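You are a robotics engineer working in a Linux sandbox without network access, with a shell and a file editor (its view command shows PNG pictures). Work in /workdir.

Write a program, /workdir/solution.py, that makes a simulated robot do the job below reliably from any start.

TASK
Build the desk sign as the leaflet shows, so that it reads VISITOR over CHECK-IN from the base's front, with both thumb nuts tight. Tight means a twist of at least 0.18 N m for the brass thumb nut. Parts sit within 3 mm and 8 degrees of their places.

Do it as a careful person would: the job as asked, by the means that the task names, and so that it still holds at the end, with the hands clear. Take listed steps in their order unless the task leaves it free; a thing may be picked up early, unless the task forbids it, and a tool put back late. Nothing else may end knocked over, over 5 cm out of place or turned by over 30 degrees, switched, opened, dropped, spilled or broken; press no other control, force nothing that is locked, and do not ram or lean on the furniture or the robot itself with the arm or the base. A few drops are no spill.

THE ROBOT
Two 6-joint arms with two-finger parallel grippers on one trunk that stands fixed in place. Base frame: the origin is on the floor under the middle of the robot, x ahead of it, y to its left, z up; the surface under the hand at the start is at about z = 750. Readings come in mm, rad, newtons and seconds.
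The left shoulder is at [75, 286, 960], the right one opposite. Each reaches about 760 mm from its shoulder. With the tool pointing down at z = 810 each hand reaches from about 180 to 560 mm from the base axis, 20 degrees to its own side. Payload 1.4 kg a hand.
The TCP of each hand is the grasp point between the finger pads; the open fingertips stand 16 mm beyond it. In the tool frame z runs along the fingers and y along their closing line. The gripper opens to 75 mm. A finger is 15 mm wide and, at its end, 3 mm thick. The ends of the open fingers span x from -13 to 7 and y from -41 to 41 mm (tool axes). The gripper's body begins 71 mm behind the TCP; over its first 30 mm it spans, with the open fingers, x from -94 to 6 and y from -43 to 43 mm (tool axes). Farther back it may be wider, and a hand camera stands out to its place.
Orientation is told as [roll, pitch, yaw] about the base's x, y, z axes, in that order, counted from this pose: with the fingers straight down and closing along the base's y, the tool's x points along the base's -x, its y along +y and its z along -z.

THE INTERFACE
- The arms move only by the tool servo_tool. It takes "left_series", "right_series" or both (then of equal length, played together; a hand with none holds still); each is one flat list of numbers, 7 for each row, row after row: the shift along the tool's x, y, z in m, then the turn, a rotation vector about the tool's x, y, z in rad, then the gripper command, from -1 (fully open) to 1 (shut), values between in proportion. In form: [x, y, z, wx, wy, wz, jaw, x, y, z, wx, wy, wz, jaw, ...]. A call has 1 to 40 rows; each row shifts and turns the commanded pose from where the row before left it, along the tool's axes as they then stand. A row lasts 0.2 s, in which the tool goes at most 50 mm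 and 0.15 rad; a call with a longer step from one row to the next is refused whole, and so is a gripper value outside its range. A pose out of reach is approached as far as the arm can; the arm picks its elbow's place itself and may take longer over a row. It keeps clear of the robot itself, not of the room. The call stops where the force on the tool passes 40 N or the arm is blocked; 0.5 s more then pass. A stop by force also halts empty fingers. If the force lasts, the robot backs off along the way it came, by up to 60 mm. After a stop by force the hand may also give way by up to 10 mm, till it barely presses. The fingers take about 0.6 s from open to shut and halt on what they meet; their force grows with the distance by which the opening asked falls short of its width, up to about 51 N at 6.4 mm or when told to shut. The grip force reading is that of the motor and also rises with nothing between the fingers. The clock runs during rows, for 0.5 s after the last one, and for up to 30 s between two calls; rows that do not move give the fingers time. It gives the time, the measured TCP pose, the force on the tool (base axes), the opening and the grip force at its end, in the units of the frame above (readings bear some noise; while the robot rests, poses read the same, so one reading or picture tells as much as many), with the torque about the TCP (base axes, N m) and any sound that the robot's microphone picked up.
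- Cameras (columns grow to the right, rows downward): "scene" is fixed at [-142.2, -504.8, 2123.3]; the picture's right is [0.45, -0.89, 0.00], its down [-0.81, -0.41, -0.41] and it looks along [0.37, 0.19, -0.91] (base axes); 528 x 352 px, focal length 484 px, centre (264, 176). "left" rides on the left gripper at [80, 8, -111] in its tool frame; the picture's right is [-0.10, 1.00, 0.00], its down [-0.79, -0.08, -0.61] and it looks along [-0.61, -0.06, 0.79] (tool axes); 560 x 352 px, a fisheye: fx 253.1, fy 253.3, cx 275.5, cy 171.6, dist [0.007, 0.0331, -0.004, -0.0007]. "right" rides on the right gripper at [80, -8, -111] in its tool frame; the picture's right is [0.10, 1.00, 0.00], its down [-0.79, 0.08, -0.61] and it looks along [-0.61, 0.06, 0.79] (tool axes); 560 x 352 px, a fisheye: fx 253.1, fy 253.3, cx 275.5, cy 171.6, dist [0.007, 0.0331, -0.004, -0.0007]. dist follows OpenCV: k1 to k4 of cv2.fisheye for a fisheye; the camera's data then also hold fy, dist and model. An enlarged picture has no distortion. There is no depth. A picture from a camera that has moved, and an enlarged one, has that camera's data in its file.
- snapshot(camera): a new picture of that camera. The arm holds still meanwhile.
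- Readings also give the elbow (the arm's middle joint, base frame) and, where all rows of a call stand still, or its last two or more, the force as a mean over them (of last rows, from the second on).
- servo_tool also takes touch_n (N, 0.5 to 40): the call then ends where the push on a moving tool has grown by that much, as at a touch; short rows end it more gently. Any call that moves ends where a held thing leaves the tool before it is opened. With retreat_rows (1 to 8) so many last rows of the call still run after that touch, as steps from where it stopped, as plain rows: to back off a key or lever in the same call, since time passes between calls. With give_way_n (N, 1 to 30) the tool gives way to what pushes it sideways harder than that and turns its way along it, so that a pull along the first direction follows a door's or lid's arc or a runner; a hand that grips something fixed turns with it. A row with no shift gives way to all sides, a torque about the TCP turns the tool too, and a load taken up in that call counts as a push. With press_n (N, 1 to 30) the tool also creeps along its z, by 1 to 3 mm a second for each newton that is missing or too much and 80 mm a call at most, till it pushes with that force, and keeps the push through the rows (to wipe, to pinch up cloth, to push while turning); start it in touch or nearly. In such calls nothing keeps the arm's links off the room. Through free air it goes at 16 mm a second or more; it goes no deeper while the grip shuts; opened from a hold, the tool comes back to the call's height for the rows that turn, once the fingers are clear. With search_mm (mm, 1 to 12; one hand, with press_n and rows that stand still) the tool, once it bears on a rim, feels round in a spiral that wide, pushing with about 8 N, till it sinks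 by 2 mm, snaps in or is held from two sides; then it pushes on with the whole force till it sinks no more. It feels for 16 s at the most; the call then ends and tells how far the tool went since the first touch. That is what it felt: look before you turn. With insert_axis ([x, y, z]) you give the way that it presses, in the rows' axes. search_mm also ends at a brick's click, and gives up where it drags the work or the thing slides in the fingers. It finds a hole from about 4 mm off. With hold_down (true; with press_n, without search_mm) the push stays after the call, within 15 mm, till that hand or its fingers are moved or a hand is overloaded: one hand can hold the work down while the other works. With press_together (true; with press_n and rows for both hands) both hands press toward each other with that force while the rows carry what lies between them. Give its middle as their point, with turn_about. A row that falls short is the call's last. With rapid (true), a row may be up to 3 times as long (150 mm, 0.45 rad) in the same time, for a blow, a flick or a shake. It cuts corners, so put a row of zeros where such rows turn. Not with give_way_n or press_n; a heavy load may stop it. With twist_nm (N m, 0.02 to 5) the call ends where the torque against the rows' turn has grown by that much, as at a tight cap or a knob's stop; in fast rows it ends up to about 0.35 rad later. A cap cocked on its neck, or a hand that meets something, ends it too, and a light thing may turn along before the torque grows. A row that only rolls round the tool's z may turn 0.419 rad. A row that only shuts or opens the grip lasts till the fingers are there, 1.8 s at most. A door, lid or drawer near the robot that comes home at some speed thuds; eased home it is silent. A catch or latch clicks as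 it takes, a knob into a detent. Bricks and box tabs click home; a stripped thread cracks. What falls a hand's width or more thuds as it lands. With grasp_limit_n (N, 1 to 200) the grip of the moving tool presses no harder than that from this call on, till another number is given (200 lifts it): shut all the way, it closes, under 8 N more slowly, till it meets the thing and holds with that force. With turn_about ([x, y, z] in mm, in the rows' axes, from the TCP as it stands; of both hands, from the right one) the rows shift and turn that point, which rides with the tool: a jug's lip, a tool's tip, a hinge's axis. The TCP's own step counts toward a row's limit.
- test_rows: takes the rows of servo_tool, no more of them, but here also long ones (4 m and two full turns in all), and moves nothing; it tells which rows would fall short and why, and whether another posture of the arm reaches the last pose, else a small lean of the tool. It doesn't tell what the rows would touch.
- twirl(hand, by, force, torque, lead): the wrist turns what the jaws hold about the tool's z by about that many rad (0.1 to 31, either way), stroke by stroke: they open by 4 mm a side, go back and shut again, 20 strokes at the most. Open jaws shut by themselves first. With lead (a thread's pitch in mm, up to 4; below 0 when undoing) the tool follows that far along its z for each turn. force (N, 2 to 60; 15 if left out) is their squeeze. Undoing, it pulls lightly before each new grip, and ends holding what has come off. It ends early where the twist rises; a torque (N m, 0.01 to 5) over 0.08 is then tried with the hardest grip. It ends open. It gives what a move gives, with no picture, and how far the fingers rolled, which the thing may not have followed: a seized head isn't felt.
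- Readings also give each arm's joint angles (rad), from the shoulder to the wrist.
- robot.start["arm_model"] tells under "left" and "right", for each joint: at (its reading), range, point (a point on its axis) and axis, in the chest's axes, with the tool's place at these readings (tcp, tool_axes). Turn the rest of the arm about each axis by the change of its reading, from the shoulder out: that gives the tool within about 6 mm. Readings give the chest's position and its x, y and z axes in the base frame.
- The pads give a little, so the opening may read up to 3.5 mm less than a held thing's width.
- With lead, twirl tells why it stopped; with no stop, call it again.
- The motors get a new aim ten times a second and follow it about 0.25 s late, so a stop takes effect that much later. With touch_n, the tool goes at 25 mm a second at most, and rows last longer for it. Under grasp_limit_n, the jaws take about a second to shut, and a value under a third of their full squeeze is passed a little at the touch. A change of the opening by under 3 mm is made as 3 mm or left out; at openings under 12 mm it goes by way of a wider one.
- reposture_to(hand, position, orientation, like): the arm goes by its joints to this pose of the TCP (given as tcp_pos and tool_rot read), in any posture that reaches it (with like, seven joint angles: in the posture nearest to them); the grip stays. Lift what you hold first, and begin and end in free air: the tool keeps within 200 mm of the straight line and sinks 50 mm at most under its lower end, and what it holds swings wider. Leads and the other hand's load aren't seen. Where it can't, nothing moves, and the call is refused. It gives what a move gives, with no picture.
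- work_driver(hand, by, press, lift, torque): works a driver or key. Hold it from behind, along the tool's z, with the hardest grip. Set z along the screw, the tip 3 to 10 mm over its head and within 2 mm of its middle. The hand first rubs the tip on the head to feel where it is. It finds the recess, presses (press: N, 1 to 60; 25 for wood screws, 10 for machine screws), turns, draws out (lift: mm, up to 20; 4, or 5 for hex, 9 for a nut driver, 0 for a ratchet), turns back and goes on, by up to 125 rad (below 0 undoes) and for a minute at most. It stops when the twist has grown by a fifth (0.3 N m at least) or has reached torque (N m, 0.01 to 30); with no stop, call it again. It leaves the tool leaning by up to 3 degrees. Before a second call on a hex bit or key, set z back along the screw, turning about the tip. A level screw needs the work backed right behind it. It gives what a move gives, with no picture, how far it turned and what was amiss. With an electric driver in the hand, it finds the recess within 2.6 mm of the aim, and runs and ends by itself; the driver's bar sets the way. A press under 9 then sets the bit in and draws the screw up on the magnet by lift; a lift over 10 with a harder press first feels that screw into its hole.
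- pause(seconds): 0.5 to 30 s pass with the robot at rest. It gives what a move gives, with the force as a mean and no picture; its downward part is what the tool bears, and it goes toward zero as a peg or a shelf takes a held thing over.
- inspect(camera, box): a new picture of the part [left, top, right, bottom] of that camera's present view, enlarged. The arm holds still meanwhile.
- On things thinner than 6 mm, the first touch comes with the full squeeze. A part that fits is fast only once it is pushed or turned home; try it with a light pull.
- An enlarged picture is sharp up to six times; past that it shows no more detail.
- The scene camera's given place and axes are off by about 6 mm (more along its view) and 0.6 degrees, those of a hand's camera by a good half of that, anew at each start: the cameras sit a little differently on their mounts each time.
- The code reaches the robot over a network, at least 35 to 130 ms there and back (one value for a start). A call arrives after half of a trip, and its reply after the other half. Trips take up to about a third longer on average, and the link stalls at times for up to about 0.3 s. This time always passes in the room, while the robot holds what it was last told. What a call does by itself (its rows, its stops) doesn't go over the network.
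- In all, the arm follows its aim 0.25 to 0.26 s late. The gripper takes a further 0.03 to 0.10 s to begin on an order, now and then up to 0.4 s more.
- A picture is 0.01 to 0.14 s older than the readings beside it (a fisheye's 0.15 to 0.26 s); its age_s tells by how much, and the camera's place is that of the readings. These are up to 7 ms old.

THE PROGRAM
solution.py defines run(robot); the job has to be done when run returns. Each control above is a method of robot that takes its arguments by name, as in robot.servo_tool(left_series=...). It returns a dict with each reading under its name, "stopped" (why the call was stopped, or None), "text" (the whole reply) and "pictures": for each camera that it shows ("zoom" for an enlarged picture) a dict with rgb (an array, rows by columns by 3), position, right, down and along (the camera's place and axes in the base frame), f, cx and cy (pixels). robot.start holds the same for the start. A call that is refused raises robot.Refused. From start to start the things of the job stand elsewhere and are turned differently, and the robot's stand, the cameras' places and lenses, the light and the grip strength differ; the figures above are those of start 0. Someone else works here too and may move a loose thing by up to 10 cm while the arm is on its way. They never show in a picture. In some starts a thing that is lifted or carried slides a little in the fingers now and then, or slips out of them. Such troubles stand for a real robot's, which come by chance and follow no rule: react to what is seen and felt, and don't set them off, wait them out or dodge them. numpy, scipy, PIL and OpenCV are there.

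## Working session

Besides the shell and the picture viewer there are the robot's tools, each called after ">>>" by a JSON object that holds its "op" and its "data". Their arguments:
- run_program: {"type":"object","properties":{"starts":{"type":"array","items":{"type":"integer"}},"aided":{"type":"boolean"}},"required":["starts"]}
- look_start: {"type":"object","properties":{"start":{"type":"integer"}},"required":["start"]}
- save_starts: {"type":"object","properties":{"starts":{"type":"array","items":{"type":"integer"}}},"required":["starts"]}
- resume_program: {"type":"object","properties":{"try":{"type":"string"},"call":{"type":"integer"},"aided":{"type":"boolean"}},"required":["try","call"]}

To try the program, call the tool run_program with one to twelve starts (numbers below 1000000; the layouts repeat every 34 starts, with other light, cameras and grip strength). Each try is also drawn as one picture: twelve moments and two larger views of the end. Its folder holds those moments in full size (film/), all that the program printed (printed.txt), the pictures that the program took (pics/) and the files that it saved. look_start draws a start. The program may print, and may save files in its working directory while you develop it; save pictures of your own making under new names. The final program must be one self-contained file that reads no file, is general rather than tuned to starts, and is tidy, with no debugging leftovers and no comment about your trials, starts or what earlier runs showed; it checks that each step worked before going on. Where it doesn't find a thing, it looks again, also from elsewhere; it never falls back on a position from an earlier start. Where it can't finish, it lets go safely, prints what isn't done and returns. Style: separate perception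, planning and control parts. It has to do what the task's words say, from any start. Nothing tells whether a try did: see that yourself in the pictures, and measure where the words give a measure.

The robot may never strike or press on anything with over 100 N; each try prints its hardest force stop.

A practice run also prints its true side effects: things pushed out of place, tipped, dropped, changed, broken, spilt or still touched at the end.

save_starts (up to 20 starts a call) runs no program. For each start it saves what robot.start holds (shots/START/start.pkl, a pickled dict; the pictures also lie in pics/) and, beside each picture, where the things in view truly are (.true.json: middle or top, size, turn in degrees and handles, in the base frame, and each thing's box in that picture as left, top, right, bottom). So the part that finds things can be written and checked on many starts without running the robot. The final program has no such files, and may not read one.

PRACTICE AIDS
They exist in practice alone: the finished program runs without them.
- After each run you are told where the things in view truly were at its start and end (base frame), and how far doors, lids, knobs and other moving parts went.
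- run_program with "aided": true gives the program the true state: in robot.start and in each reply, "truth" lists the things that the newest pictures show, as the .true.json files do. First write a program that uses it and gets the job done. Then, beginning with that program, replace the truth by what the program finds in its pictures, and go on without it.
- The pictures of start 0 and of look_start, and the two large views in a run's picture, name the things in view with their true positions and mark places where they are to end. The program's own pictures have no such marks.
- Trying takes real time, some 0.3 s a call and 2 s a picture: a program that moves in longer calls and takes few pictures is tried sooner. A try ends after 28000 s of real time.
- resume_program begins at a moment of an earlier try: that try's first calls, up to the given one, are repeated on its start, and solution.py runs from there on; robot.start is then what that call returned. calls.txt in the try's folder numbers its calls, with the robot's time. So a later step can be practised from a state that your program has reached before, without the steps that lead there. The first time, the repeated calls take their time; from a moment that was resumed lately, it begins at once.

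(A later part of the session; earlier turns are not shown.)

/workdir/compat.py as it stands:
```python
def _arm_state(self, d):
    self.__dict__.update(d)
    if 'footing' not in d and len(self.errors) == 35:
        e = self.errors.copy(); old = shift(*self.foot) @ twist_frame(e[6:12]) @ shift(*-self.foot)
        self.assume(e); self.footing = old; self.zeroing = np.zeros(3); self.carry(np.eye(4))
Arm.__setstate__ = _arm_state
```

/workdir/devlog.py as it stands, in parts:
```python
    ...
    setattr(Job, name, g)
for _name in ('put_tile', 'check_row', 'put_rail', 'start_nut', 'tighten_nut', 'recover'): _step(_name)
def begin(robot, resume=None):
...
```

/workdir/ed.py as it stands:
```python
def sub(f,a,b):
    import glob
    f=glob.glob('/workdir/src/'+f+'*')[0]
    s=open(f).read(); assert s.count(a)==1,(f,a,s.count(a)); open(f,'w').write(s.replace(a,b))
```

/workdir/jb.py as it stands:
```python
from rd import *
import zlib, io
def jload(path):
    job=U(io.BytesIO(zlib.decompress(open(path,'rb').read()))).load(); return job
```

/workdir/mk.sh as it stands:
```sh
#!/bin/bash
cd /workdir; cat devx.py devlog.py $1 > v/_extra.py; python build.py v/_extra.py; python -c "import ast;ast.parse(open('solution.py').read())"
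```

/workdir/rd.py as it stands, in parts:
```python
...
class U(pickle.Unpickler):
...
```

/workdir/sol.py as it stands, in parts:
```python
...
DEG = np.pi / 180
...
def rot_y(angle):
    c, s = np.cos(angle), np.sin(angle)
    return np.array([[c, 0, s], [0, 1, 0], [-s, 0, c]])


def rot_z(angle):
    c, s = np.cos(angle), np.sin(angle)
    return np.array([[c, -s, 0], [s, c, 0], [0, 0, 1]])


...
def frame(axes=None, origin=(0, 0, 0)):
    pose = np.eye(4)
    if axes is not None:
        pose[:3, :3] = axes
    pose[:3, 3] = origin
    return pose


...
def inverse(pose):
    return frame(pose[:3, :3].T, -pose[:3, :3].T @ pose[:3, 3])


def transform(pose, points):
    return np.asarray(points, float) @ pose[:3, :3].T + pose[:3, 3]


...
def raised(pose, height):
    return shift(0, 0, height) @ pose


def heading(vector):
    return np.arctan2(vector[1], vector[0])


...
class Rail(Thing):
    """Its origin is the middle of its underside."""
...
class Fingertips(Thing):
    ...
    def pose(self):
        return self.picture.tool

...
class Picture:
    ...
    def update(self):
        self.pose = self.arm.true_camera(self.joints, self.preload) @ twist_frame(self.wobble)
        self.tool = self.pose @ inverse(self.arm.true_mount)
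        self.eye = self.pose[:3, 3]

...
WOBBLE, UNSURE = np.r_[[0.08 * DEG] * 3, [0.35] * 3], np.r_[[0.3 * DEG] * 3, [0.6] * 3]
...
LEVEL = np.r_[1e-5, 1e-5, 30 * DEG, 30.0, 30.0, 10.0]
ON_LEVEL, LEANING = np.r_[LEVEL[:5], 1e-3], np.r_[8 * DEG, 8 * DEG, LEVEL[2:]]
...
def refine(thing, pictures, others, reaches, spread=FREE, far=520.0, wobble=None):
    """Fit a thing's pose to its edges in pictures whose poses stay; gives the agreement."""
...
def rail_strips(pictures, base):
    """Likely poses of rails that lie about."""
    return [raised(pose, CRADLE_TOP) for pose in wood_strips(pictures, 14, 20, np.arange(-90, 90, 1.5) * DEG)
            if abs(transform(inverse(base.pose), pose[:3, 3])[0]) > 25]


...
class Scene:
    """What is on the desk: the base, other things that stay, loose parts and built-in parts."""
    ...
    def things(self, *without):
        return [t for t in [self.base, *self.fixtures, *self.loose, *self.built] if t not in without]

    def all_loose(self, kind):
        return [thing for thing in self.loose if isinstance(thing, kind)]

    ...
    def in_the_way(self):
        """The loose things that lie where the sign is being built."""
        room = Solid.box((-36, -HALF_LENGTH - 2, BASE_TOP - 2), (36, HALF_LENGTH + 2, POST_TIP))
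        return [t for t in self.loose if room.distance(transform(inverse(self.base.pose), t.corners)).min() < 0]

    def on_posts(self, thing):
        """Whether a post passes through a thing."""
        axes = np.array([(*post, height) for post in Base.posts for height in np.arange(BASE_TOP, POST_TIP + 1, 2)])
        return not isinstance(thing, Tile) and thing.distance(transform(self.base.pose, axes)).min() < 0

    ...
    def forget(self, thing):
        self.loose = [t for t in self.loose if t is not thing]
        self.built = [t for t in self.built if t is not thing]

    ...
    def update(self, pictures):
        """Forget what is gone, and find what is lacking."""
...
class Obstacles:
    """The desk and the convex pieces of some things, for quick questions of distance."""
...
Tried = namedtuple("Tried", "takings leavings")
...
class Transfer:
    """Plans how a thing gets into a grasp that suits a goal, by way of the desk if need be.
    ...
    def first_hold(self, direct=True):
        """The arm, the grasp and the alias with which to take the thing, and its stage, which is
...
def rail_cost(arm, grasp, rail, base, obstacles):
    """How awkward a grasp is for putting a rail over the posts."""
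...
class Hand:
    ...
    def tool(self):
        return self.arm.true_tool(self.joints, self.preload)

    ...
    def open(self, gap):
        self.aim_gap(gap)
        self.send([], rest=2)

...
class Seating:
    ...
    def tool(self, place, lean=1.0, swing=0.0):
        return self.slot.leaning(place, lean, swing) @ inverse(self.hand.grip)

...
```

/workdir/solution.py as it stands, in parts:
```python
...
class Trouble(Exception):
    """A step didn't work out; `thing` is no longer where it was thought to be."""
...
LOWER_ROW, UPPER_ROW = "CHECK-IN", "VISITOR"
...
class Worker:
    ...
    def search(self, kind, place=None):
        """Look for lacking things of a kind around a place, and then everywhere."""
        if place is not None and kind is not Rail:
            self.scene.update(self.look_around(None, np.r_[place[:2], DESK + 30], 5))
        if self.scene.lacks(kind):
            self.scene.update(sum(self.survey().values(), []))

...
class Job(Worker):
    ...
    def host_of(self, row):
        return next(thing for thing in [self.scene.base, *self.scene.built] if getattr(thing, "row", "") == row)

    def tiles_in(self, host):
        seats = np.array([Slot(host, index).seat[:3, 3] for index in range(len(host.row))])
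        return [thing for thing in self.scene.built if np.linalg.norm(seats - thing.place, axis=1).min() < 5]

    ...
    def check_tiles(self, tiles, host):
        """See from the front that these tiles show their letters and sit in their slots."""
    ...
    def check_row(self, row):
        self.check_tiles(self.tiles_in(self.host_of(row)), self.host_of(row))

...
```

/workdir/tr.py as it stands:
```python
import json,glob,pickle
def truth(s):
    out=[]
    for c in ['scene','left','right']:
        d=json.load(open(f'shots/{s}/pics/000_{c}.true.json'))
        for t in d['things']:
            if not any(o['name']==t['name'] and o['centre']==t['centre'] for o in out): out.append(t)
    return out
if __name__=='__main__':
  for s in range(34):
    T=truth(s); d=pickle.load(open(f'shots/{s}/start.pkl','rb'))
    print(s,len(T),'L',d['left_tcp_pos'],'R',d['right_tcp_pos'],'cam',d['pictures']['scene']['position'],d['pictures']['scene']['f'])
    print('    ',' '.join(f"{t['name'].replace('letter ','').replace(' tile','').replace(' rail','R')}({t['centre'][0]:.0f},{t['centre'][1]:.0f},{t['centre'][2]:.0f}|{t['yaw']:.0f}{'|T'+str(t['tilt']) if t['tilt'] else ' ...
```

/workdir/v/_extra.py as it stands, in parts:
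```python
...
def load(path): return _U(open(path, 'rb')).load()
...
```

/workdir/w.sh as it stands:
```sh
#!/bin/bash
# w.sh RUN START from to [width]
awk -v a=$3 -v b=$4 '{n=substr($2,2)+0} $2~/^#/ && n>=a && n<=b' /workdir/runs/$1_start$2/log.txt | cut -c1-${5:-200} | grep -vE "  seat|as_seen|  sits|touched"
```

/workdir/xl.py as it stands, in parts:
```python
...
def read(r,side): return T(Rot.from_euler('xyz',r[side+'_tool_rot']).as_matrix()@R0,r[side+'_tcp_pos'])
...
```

```bash
cd /workdir; cat >> compat.py <<'EOF'
def _scene_state(self, d):
    self.__dict__.update(d)
    if 'cradles' not in d and 'fixtures' in d: self.cradles = [t for t in self.fixtures if isinstance(t, Cradle)]
Scene.__setstate__ = _scene_state
EOF
head -12 rd.py | grep -n compat; cat off.py | head; cat > q41.py <<'EOF'
from jb import *
import time
from sol import *
def gs(g): return f"z{np.round(g.tool[:3,2],2)} tip{transform(g.tool,(0,0,16)).round()} c{g.cost:.1f}" + (' SKEW' if g.entry is not g.tool else '')
def plan(job, rail, tag):
    sc=job.scene; hand=job.hands['right']
    obstacles=Obstacles(sc.things(rail,*sc.in_the_way()))
    goal=lambda arm,grasp: rail_cost(arm,grasp,rail,sc.base,obstacles) if arm is hand.arm else np.inf
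    t=time.time(); f=Transfer(sc,rail,job.arms,Tried([],[]),goal).first_hold()
    if f is None: print(tag,'NONE',f'{time.time()-t:.1f}s'); return
    arm,g,al,st=f
    print(tag,arm.side,gs(g),'flip' if al[0,0]<0 else '', 'direct' if st is None else f'stage {st.rest[:3,3].round()} yaw {heading(st.rest[:3,0])/DEG:.0f}',f'{time.time()-t:.1f}s')
if __name__=='__main__':
    job=jload('runs/040_start70/job0796.pkl'); rail=job.scene.all_loose(Rail)[0]
    plan(job,rail,'as fallen')
    B=job.scene.base.pose
    for x,y,z,yaw,roll in ((59,0,0,0,0),(59,10,0,0,0),(34.5,0,6,0,0),(48,0,3.5,0,13),(-59,0,0,0,0),(-34.5,-10,6,0,0),(-48,0,3.5,0,-13),(-80,0,0,8,0),(70,0,0,3,0)):
        rail.pose=B@frame(rot_z(yaw*DEG)@rot_y(roll*DEG),(x,y,z)); plan(job,rail,str((x,y,z,yaw,roll)))
EOF
python q41.py
```

```text
4:exec(open("/workdir/compat.py").read())
"""offline helpers"""
import sys,os,time,pickle; sys.path.insert(0,'/workdir')
os.environ['OMP_NUM_THREADS']='1'; os.environ['OPENBLAS_NUM_THREADS']='1'
if not os.environ.get('NB'): os.system('python /workdir/build.py')
from sol import *
import sol, xl, sv
from mont import mont
from tr import truth
np.set_printoptions(precision=2,suppress=True,linewidth=200,legacy="1.25")
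def survey(s):
as fallen right z[ 0.  0. -1.] tip[  0. 158.   2.] c10.1 flip stage [ 454. -267.  764.] yaw -179 0.8s
(59, 0, 0, 0, 0) right z[ 0.  0. -1.] tip[  0. 115.   7.] c14.6 SKEW  stage [ 454. -267.  764.] yaw -179 1.1s
(59, 10, 0, 0, 0) right z[ 0.  0. -1.] tip[  0. 115.   7.] c14.6 SKEW  stage [ 454. -267.  764.] yaw -179 1.1s
(34.5, 0, 6, 0, 0) NONE 3.4s
(48, 0, 3.5, 0, 13) right z[ 0.  0. -1.] tip[   0. -130.    5.] c11.1 flip stage [ 454. -267.  764.] yaw 1 0.8s
(-59, 0, 0, 0, 0) right z[ 0.  0. -1.] tip[0. 0. 7.] c13.0 SKEW  stage [ 454. -267.  764.] yaw 1 1.2s
(-34.5, -10, 6, 0, 0) NONE 3.0s
(-48, 0, 3.5, 0, -13) right z[ 0.  0. -1.] tip[0. 0. 5.] c9.0  stage [ 454. -267.  764.] yaw 1 0.9s
(-80, 0, 0, 8, 0) right z[ 0.  0. -1.] tip[   0. -115.    2.] c3.0 flip direct 0.5s
(70, 0, 0, 3, 0) right z[ 0.  0. -1.] tip[  0. 158.   2.] c10.1 flip stage [ 454. -267.  764.] yaw -179 0.8s
```

```bash
cd /workdir; cat > q42.py <<'EOF'
from rd import *
import sol, glob, time
from sol import *
for f in sorted(glob.glob('runs/040_start82/k*update.pkl'))[::2]+sorted(glob.glob('runs/040_start70/k*update.pkl'))[:3]+glob.glob('runs/034_start46/k08*update.pkl'):
    sc,*pics=U(open(f,'rb')).load()
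    t=time.time(); sc.loose=[t for t in sc.loose if not isinstance(t,Rail)]
    sc.update(pics)
    print(f[5:-11],len(pics),[(r.slotted,(inverse(sc.base.pose)@r.pose)[:3,3].round(1),r.pose[2,:3].round(2),round(heading(r.pose[:3,0])/DEG,1),sc.on_posts(r)) for r in sc.all_loose(Rail)],f'{time.time()-t:.1f}s')
EOF
python q42.py; grep -n "FREE\|LEANING" src/*.py | head -20
```

```text
040_start82/k0732 22 [(False, array([  3.3,   0.9, 131.3]), array([-0.07,  0.08,  0.99]), -0.9, True)] 7.9s
040_start82/k0873 22 [(False, array([  3.6,  -0.2, 131.4]), array([-0.13,  0.07,  0.99]), -1.0, True)] 9.2s
040_start82/k0968 22 [(False, array([  3.5,  -0.5, 131.3]), array([-0.13,  0.07,  0.99]), -1.0, True)] 8.4s
040_start82/k1066 22 [(False, array([  3.6,  -0.2, 131.3]), array([-0.13,  0.07,  0.99]), -1.1, True)] 9.5s
040_start70/k0724 22 [(False, array([ 57.1, -27.7,   3.4]), array([-0.,  0.,  1.]), 0.3, False)] 14.2s
040_start70/k0796 22 [(False, array([ 56.5, -23.1,   5.6]), array([-0.,  0.,  1.]), 0.2, False)] 15.5s
040_start70/k0845 22 [(False, array([ 54.4, -22.2,   8.7]), array([ 0., -0.,  1.]), 0.2, False)] 15.3s
034_start46/k0809 22 [(False, array([90. ,  9.9, 13.5]), array([0., 0., 1.]), 1.0, False)] 16.7s
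src/45_adjust.py:8:FREE = np.r_[[30 * DEG] * 3, [30.0] * 3]
src/45_adjust.py:10:ON_LEVEL, LEANING = np.r_[LEVEL[:5], 1e-3], np.r_[8 * DEG, 8 * DEG, LEVEL[2:]]
src/45_adjust.py:91:def refine(thing, pictures, others, reaches, spread=FREE, far=520.0, wobble=None):
src/50_find.py:124:    starts = [(pose, *freedom) for pose in poses for freedom in ((LEVEL, 0.0), (LEANING, 0.06))]
src/50_find.py:273:            leaning.append((*hull.best_pose(inside, shell, axes, origins, np.r_[[0.2] * 3, [3.0] * 3]), FREE))
src/50_find.py:288:        guesses.append((*pose, FREE if guesses else LEVEL))
src/50_find.py:302:        if fit > best[0] + (0.06 if spread is FREE and best[1] and settled(best[1].pose)[1] else 0):
src/50_find.py:333:        return thing.pose, FREE
```

```bash
cd /workdir; ./w.sh 040 75 200 290 200 | grep -v "REPLY\|  read\|  seat" | head -30
```

```text
  419.0 #204 STEP put_tile CHECK-IN 3
  419.0 #204  pick right TileC@[292  73 774] [292.3  72.9 774. ] z[-0.  0.  1.] yaw-64 w12 z[ 0.    0.17 -0.98] tip[ 0. -8.  7.] c0.7
  423.2 #206   confirm TileC@[292  73 774] fit 0.00 [0. 0. 0. 0. 0. 0.] NOT THERE 1
  428.8 #210   confirm TileC@[292  73 774] fit 0.03 [0. 0. 0. 0. 0. 0.] NOT THERE 2
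  428.8 #210 TROUBLE a tile is not where it was None < pick handle advance fetch put_tile
  428.8 #210 STEP recover
  434.3 #213  search Tile [292.27  72.91 774.  ]
  463.6 #224  now ['Rail@[ 505 -253  764]', 'Rail@[ 566 -249  764]', 'Tile-@[294 -26 774]', 'TileI@[ 309 -670  774]', 'TileT@[ 284 -239  774]', 'TileK@[ 627 -487  774]', 'TileI@[ 515 -589  779]', 'Til
  463.6 #224 STEP put_tile CHECK-IN 3
  477.2 #230   study Tile@[287 107 756] [286.7 107.7 758. ] z[ 1.  0. -0.] yaw111 -> [287.4 106.9 756. ] z[ 1. -0.  0.] yaw112 fit 0.88
  477.2 #230  pick left Tile@[287 107 756] [287.4 106.9 756. ] z[ 1. -0.  0.] yaw112 w30 z[-0.64  0.   -0.77] tip[2. 0. 2.] c4.0
  477.2 #230 TROUBLE the left arm finds no way None < _go travel reach hover pick handle advance
  477.2 #230 STEP recover
  487.6 #233 STEP put_tile CHECK-IN 3
  501.1 #239   study Tile@[288 107 756] [287.4 106.9 756. ] z[ 1. -0.  0.] yaw112 -> [287.9 106.8 756. ] z[ 1. -0.  0.] yaw112 fit 0.84
  501.1 #239  pick right Tile@[288 107 756] [287.9 106.8 756. ] z[ 1.  0. -0.] yaw-68 w30 z[-0.64  0.   -0.77] tip[2. 0. 2.] c4.0
  517.7 #242   confirm Tile@[288 106 756] fit 0.97 [-0.  -0.  -0.3  0.1 -0.7  0.4] OK 1
  526.5 #248   in hand fit 0.93 (tool axes) [ 0.   0.1 -0.  -2.   0.  -0.6]
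  526.5 #248   held gap 28.9
  538.9 #252   in hand fit 0.96 (tool axes) [-0.   5.9 -0.   0.3 -0.1  0.4]
  548.8 #258  set down Tile@[ 304 -320  774] [ 304. -320.  774.] z[0. 0. 1.] yaw-90
  553.9 #260  pick right TileC@[ 304 -320  774] [ 304. -320.  774.] z[ 0.  0. -1.] yaw-90 w12 z[0.   0.64 0.77] tip[ 0. -4. -5.] c0.5
  560.7 #262   confirm TileC@[ 305 -323  774] fit 0.69 [-0.   0.   0.   1.3 -3.3 -0.2] OK 1
  568.1 #266    trim 1.7 (1.2,)
  571.2 #269   in hand fit 0.83 (tool axes) [-0.   3.  -0.   0.2 -0.2  1. ]
  571.2 #269   held gap 12.1
  578.5 #271   in hand fit 0.82 (tool axes) [-0.   3.1 -0.   0.1 -0.2  1.5]
  583.2 #273    trim 2.7 (1.5, 1)
  589.3 #277  set down TileC@[304  52 765] [304.  52. 765.] z[ 0. -1.  0.] yaw0
  589.3 #277  pick left TileC@[304  52 765] [304.  52. 765.] z[ 0. -1.  0.] yaw0 w12 z[ 0.    0.77 -0.64] tip[ 0. -0. 13.] c1.0
```

```bash
cd /workdir; cat > q43.py <<'EOF'
from rd import *
import sol, glob, time
from sol import *
for f in sorted(glob.glob('runs/040_start70/k*update.pkl'))[:4]+glob.glob('runs/034_start46/k08*update.pkl'):
    sc,*pics=U(open(f,'rb')).load()
    sc.loose=[t for t in sc.loose if not isinstance(t,Rail)]
    ps=rail_strips(pics,sc.base); print(f[5:-11],[(inverse(sc.base.pose)@p)[:3,3].round() for p in ps])
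    for z in (14,7,0):
      out=[]
      for others,wob,sp in (([sc.base],None,LEVEL),(sc.things(),None,LEVEL),(sc.things(),UNSURE,LEVEL),(sc.things(),WOBBLE,LEVEL),(sc.things(),WOBBLE,LEANING)):
        r=Rail(raised(ps[0],z-14),False); fit=refine(r,pics,others,(8,5,3,2),sp,650,wob)
        out.append(f'{fit:.2f} {(inverse(sc.base.pose)@r.pose)[:3,3].round(1)}')
      print('  ',z,*out,r.pose[2,:2].round(2),sep=' | ')
EOF
python q43.py
```

```text
040_start70/k0724 [array([274.,  13.,  14.]), array([-218., -375.,   14.]), array([298.,  17.,  14.]), array([ 56., -25.,  14.]), array([ 186., -451.,   14.])]
   | 14 | 0.14 [268.9  10.7  20.5] | 0.00 [273.9  12.8  14. ] | 0.00 [273.9  12.8  14. ] | 0.00 [273.9  12.8  14. ] | 0.00 [273.9  12.8  14. ] | [0. 0.]
   | 7 | 0.11 [277.9   8.9   7.2] | 0.00 [273.9  12.8   7. ] | 0.00 [273.9  12.8   7. ] | 0.00 [273.9  12.8   7. ] | 0.00 [273.9  12.8   7. ] | [0. 0.]
   | 0 | 0.10 [275.7  10.8   5.8] | 0.00 [273.9  12.8  -0. ] | 0.00 [273.9  12.8  -0. ] | 0.00 [273.9  12.8  -0. ] | 0.00 [273.9  12.8  -0. ] | [0. 0.]
040_start70/k0796 [array([ 266., -117.,   14.]), array([-220., -383.,   14.]), array([-206.,  -83.,   14.]), array([ 56., -25.,  14.]), array([ 254., -473.,   14.])]
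   | 14 | 0.14 [ 258.4 -123.4   31. ] | 0.00 [ 265.9 -117.2   14. ] | 0.00 [ 265.9 -117.2   14. ] | 0.00 [ 265.9 -117.2   14. ] | 0.00 [ 265.9 -117.2   14. ] | [-0. -0.]
   | 7 | 0.06 [ 265.3 -122.    10.1] | 0.00 [ 265.9 -117.2    7. ] | 0.00 [ 265.9 -117.2    7. ] | 0.00 [ 265.9 -117.2    7. ] | 0.00 [ 265.9 -117.2    7. ] | [0. 0.]
   | 0 | 0.06 [ 278.5 -111.4   -5.3] | 0.00 [ 265.9 -117.2   -0. ] | 0.00 [ 265.9 -117.2   -0. ] | 0.00 [ 265.9 -117.2   -0. ] | 0.00 [ 265.9 -117.2   -0. ] | [0. 0.]
040_start70/k0845 [array([ 266., -125.,   14.]), array([ 216., -459.,   14.]), array([-218., -381.,   14.]), array([ 56., -25.,  14.]), array([  46., -595.,   14.])]
   | 14 | 0.20 [ 256.4 -128.5   33. ] | 0.00 [ 265.9 -125.2   14. ] | 0.00 [ 265.9 -125.2   14. ] | 0.00 [ 265.9 -125.2   14. ] | 0.00 [ 265.9 -125.2   14. ] | [0. 0.]
   | 7 | 0.08 [ 277.8 -125.9    4.7] | 0.00 [ 265.9 -125.2    7. ] | 0.00 [ 265.9 -125.2    7. ] | 0.00 [ 265.9 -125.2    7. ] | 0.00 [ 265.9 -125.2    7. ] | [0. 0.]
   | 0 | 0.06 [ 277.  -124.9    0.5] | 0.00 [ 265.9 -125.2   -0. ] | 0.00 [ 265.9 -125.2   -0. ] | 0.00 [ 265.9 -125.2   -0. ] | 0.00 [ 265.9 -125.2   -0. ] | [0. 0.]
040_start70/k0894 [array([272.,  -3.,  14.]), array([-206.,  -57.,   14.]), array([-216., -379.,   14.]), array([ 56., -27.,  14.])]
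   | 14 | 0.12 [272.3  -6.4  18.7] | 0.00 [271.9  -3.2  14. ] | 0.00 [271.9  -3.2  14. ] | 0.00 [271.9  -3.2  14. ] | 0.00 [271.9  -3.2  14. ] | [0. 0.]
   | 7 | 0.09 [278.4  -0.4   3.1] | 0.00 [271.9  -3.2   7. ] | 0.00 [271.9  -3.2   7. ] | 0.00 [271.9  -3.2   7. ] | 0.00 [271.9  -3.2   7. ] | [0. 0.]
   | 0 | 0.09 [278.7  -7.2  -3.6] | 0.00 [271.9  -3.2  -0. ] | 0.00 [271.9  -3.2  -0. ] | 0.00 [271.9  -3.2  -0. ] | 0.00 [271.9  -3.2  -0. ] | [0. 0.]
034_start46/k0809 [array([90., 11., 14.]), array([280., -41.,  14.]), array([ 217., -465.,   14.]), array([256.,   9.,  14.]), array([  25., -645.,   14.]), array([ 255., -545.,   14.])]
   | 14 | 0.71 [90.3 10.3 13.7] | 0.76 [90.3 10.3 13.7] | 0.82 [90.   9.9 13.5] | 0.82 [90.2 10.2 13.8] | 0.82 [90.3 10.2 13.7] | [0.02 0.  ]
   | 7 | 0.71 [90.3 10.3 13.7] | 0.76 [90.3 10.3 13.7] | 0.83 [90.  10.  13.5] | 0.82 [90.2 10.2 13.8] | 0.82 [90.3 10.2 13.7] | [0.02 0.  ]
   | 0 | 0.71 [90.3 10.3 13.7] | 0.76 [90.3 10.3 13.7] | 0.67 [88.1 11.4 11.6] | 0.69 [90.  10.  12.9] | 0.70 [90.3 10.3 13.2] | [0.02 0.  ]
```

```bash
cd /workdir; sed -i 's/ps=rail_strips(pics,sc.base); print(f\[5:-11\],.*/ps=sorted(rail_strips(pics,sc.base),key=lambda p:np.linalg.norm(p[:3,3]-sc.base.place)); print(f[5:-11])/' q43.py; python q43.py
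```

```text
040_start70/k0724
   | 14 | 0.58 [ 58.3 -25.9  -0.4] | 0.85 [ 58.3 -25.9  -0.4] | 0.80 [ 57.1 -27.7   3.4] | 0.86 [ 58.2 -26.   -0.4] | 0.85 [ 58.4 -25.8  -0.4] | [0.02 0.  ]
   | 7 | 0.58 [ 58.3 -25.9  -0.4] | 0.85 [ 58.3 -25.9  -0.4] | 0.87 [ 57.9 -27.3   0.3] | 0.90 [ 58.3 -26.   -0.6] | 0.88 [ 58.5 -26.   -0.7] | [0.02 0.  ]
   | 0 | 0.58 [ 58.3 -25.9  -0.4] | 0.85 [ 58.3 -25.9  -0.4] | 0.90 [ 58.2 -26.2  -0.8] | 0.90 [ 58.3 -26.   -0.5] | 0.88 [ 58.4 -26.   -0.6] | [0.02 0.  ]
040_start70/k0796
   | 14 | 0.59 [ 58.4 -25.9  -0. ] | 0.75 [ 58.3 -25.9  -0. ] | 0.71 [ 56.5 -23.1   5.6] | 0.72 [ 57.2 -24.3   3.4] | 0.71 [ 56.7 -24.3   4.4] | [-0.03  0.01]
   | 7 | 0.59 [ 58.4 -26.   -0. ] | 0.75 [ 58.3 -25.9  -0. ] | 0.83 [ 58.2 -24.6   0.1] | 0.83 [ 58.6 -25.9  -0.3] | 0.83 [ 58.7 -25.9  -0.4] | [ 0.02 -0.01]
   | 0 | 0.59 [ 58.4 -26.   -0. ] | 0.75 [ 58.3 -25.9  -0. ] | 0.82 [ 58.  -25.3   0.8] | 0.84 [ 58.6 -26.   -0.4] | 0.84 [ 58.8 -26.   -0.5] | [ 0.02 -0.  ]
040_start70/k0845
   | 14 | 0.58 [ 58.3 -26.3  -0.2] | 0.84 [ 58.3 -26.2  -0.2] | 0.70 [ 54.4 -22.2   8.7] | 0.82 [ 57.8 -25.9   1. ] | 0.81 [ 57.6 -25.7   1.4] | [-0.  0.]
   | 7 | 0.58 [ 58.3 -26.3  -0.2] | 0.84 [ 58.3 -26.2  -0.2] | 0.88 [ 57.9 -26.1   0.3] | 0.89 [ 58.2 -26.2  -0. ] | 0.88 [ 58.2 -26.2  -0.1] | [ 0. -0.]
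   | 0 | 0.58 [ 58.3 -26.3  -0.2] | 0.84 [ 58.3 -26.2  -0.2] | 0.88 [ 57.9 -26.1   0.2] | 0.89 [ 58.2 -26.2  -0.1] | 0.88 [ 58.2 -26.2  -0.1] | [ 0. -0.]
040_start70/k0894
   | 14 | 0.59 [ 58.4 -26.2  -0.3] | 0.76 [ 58.3 -26.2  -0.3] | 0.76 [ 57.9 -25.3   1.1] | 0.78 [ 58.1 -26.1   0.4] | 0.77 [ 58.3 -25.9   0.6] | [0.03 0.  ]
   | 7 | 0.58 [ 58.4 -26.2  -0.3] | 0.76 [ 58.3 -26.2  -0.3] | 0.82 [ 57.9 -25.9   0.3] | 0.83 [ 58.3 -26.2  -0.3] | 0.83 [ 58.6 -26.2  -0.4] | [0.03 0.  ]
   | 0 | 0.58 [ 58.4 -26.2  -0.3] | 0.76 [ 58.3 -26.2  -0.3] | 0.82 [ 57.9 -25.9   0.3] | 0.81 [ 58.3 -26.1  -0.4] | 0.82 [ 58.6 -26.2  -0.5] | [0.03 0.  ]
034_start46/k0809
   | 14 | 0.71 [90.3 10.3 13.7] | 0.76 [90.3 10.3 13.7] | 0.82 [90.   9.9 13.5] | 0.82 [90.2 10.2 13.8] | 0.82 [90.3 10.2 13.7] | [0.02 0.  ]
   | 7 | 0.71 [90.3 10.3 13.7] | 0.76 [90.3 10.3 13.7] | 0.83 [90.  10.  13.5] | 0.82 [90.2 10.2 13.8] | 0.82 [90.3 10.2 13.7] | [0.02 0.  ]
   | 0 | 0.71 [90.3 10.3 13.7] | 0.76 [90.3 10.3 13.7] | 0.67 [88.1 11.4 11.6] | 0.69 [90.  10.  12.9] | 0.70 [90.3 10.3 13.2] | [0.02 0.  ]
```

```bash
cd /workdir; cat > /tmp/p3.py <<'EOF'
from ed import sub
sub('50', '''        return refine(thing, pictures, others, (8, 5, 3, 2), spread, 650, UNSURE) - handicap, thing.pose
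''', '''        refine(thing, pictures, others, (8, 5, 3), spread, 650)
        return refine(thing, pictures, others, (3, 2), spread, 650, UNSURE) - handicap, thing.pose
''')
sub('50', "yaws, (24, 300), 6)", "yaws, (24, 300), 10)")
EOF
python /tmp/p3.py; python q42.py; cat > q44.py <<'EOF'
from rd import *
import sol, glob, time
from sol import *
# updates of earlier runs: what is found on the posts
for f in sorted(glob.glob('runs/040_*/k*update.pkl')):
    sc,*pics=U(open(f,'rb')).load()
    if 'start82' in f or 'start70' in f: continue
    t=time.time(); before=list(sc.loose)
    for n in [n for n in sc.built if isinstance(n,Nut)][-1:]: sc.forget(n)
    sc.update(pics)
    print(f[5:-11],len(pics),[(type(r).__name__,(inverse(sc.base.pose)@r.pose)[:3,3].round(1),sc.on_posts(r)) for r in sc.loose if r not in before],f'{time.time()-t:.1f}s')
EOF
python q44.py
```

```text
040_start82/k0732 22 [(False, array([  3.4,   0.9, 131.3]), array([-0.07,  0.08,  0.99]), -1.0, True)] 7.5s
040_start82/k0873 22 [(False, array([  3.7,  -0.2, 131.6]), array([-0.13,  0.07,  0.99]), -1.0, True)] 11.7s
040_start82/k0968 22 [(False, array([  3.6,  -0.5, 131.3]), array([-0.13,  0.07,  0.99]), -1.0, True)] 10.7s
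040_start82/k1066 22 [(False, array([  3.7,  -0.2, 131.3]), array([-0.13,  0.07,  0.99]), -1.1, True)] 10.9s
040_start70/k0724 22 [(False, array([ 58.2, -26.2,  -0.8]), array([0., 0., 1.]), 0.3, False)] 19.4s
040_start70/k0796 22 [(False, array([ 58. , -25.5,   0.7]), array([ 0., -0.,  1.]), 0.3, False)] 19.9s
040_start70/k0845 22 [(False, array([ 57.9, -26.1,   0.2]), array([ 0., -0.,  1.]), 0.3, False)] 20.0s
034_start46/k0809 22 [(False, array([90. ,  9.9, 13.5]), array([ 0., -0.,  1.]), 1.0, False)] 20.8s
040_start73/k0738 4 [('Nut', array([ -20. , -298.6,   20.1]), False)] 1.8s
040_start75/k0224 5 [('Tile', array([-123.5,  358. ,    8. ]), False)] 3.9s
040_start76/k0528 3 [('Tile', array([ 116.5, -350.9,   29.6]), False)] 1.0s
040_start90/k0871 4 [('Nut', array([ 33.5, 274.4,  22. ]), False)] 2.7s
040_start91/k0676 4 [('Nut', array([ 101. , -149.8,    8. ]), False)] 1.9s
```

```bash
cd /workdir; cat > /tmp/p4.py <<'EOF'
from ed import sub
sub('95', '''        return [*((f"tile {letter} in slot {index + 1} of the {name} row", self.put_tile, row, index)
                  for index, letter in enumerate(row)), (f"checking the {name} row", self.check_row, row)]
''', '''        return [(f"tile {letter} in slot {index + 1} of the {name} row", self.put_tile, row, index)
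                for index, letter in enumerate(row)]
''')
sub('95', '''    def check_row(self, row):
        self.check_tiles(self.tiles_in(self.host_of(row)), self.host_of(row))

    def put_rail(self, slotted):
        hand, base = self.hands["right"], self.scene.base
        if not any(rail.slotted == slotted for rail in self.scene.all_loose(Rail)):
            self.search(Rail)
            raise Trouble("a rail is not found")
''', '''    def put_rail(self, slotted):
        """Check the row of tiles once more, and cover it."""
        hand, base = self.hands["right"], self.scene.base
        if not any(rail.slotted == slotted for rail in self.scene.all_loose(Rail)):
            self.search(Rail)
            raise Trouble("a rail is not found")
        host = self.host_of(LOWER_ROW if slotted else UPPER_ROW)
        self.check_tiles(self.tiles_in(host), host)
''')
EOF
python /tmp/p4.py; sed -i "s/'put_tile', 'check_row', 'put_rail'/'put_tile', 'put_rail'/" devlog.py; ./mk.sh e8.py; python -c "import ast;ast.parse(open('solution.py').read())"
```

```text
(no output)
```

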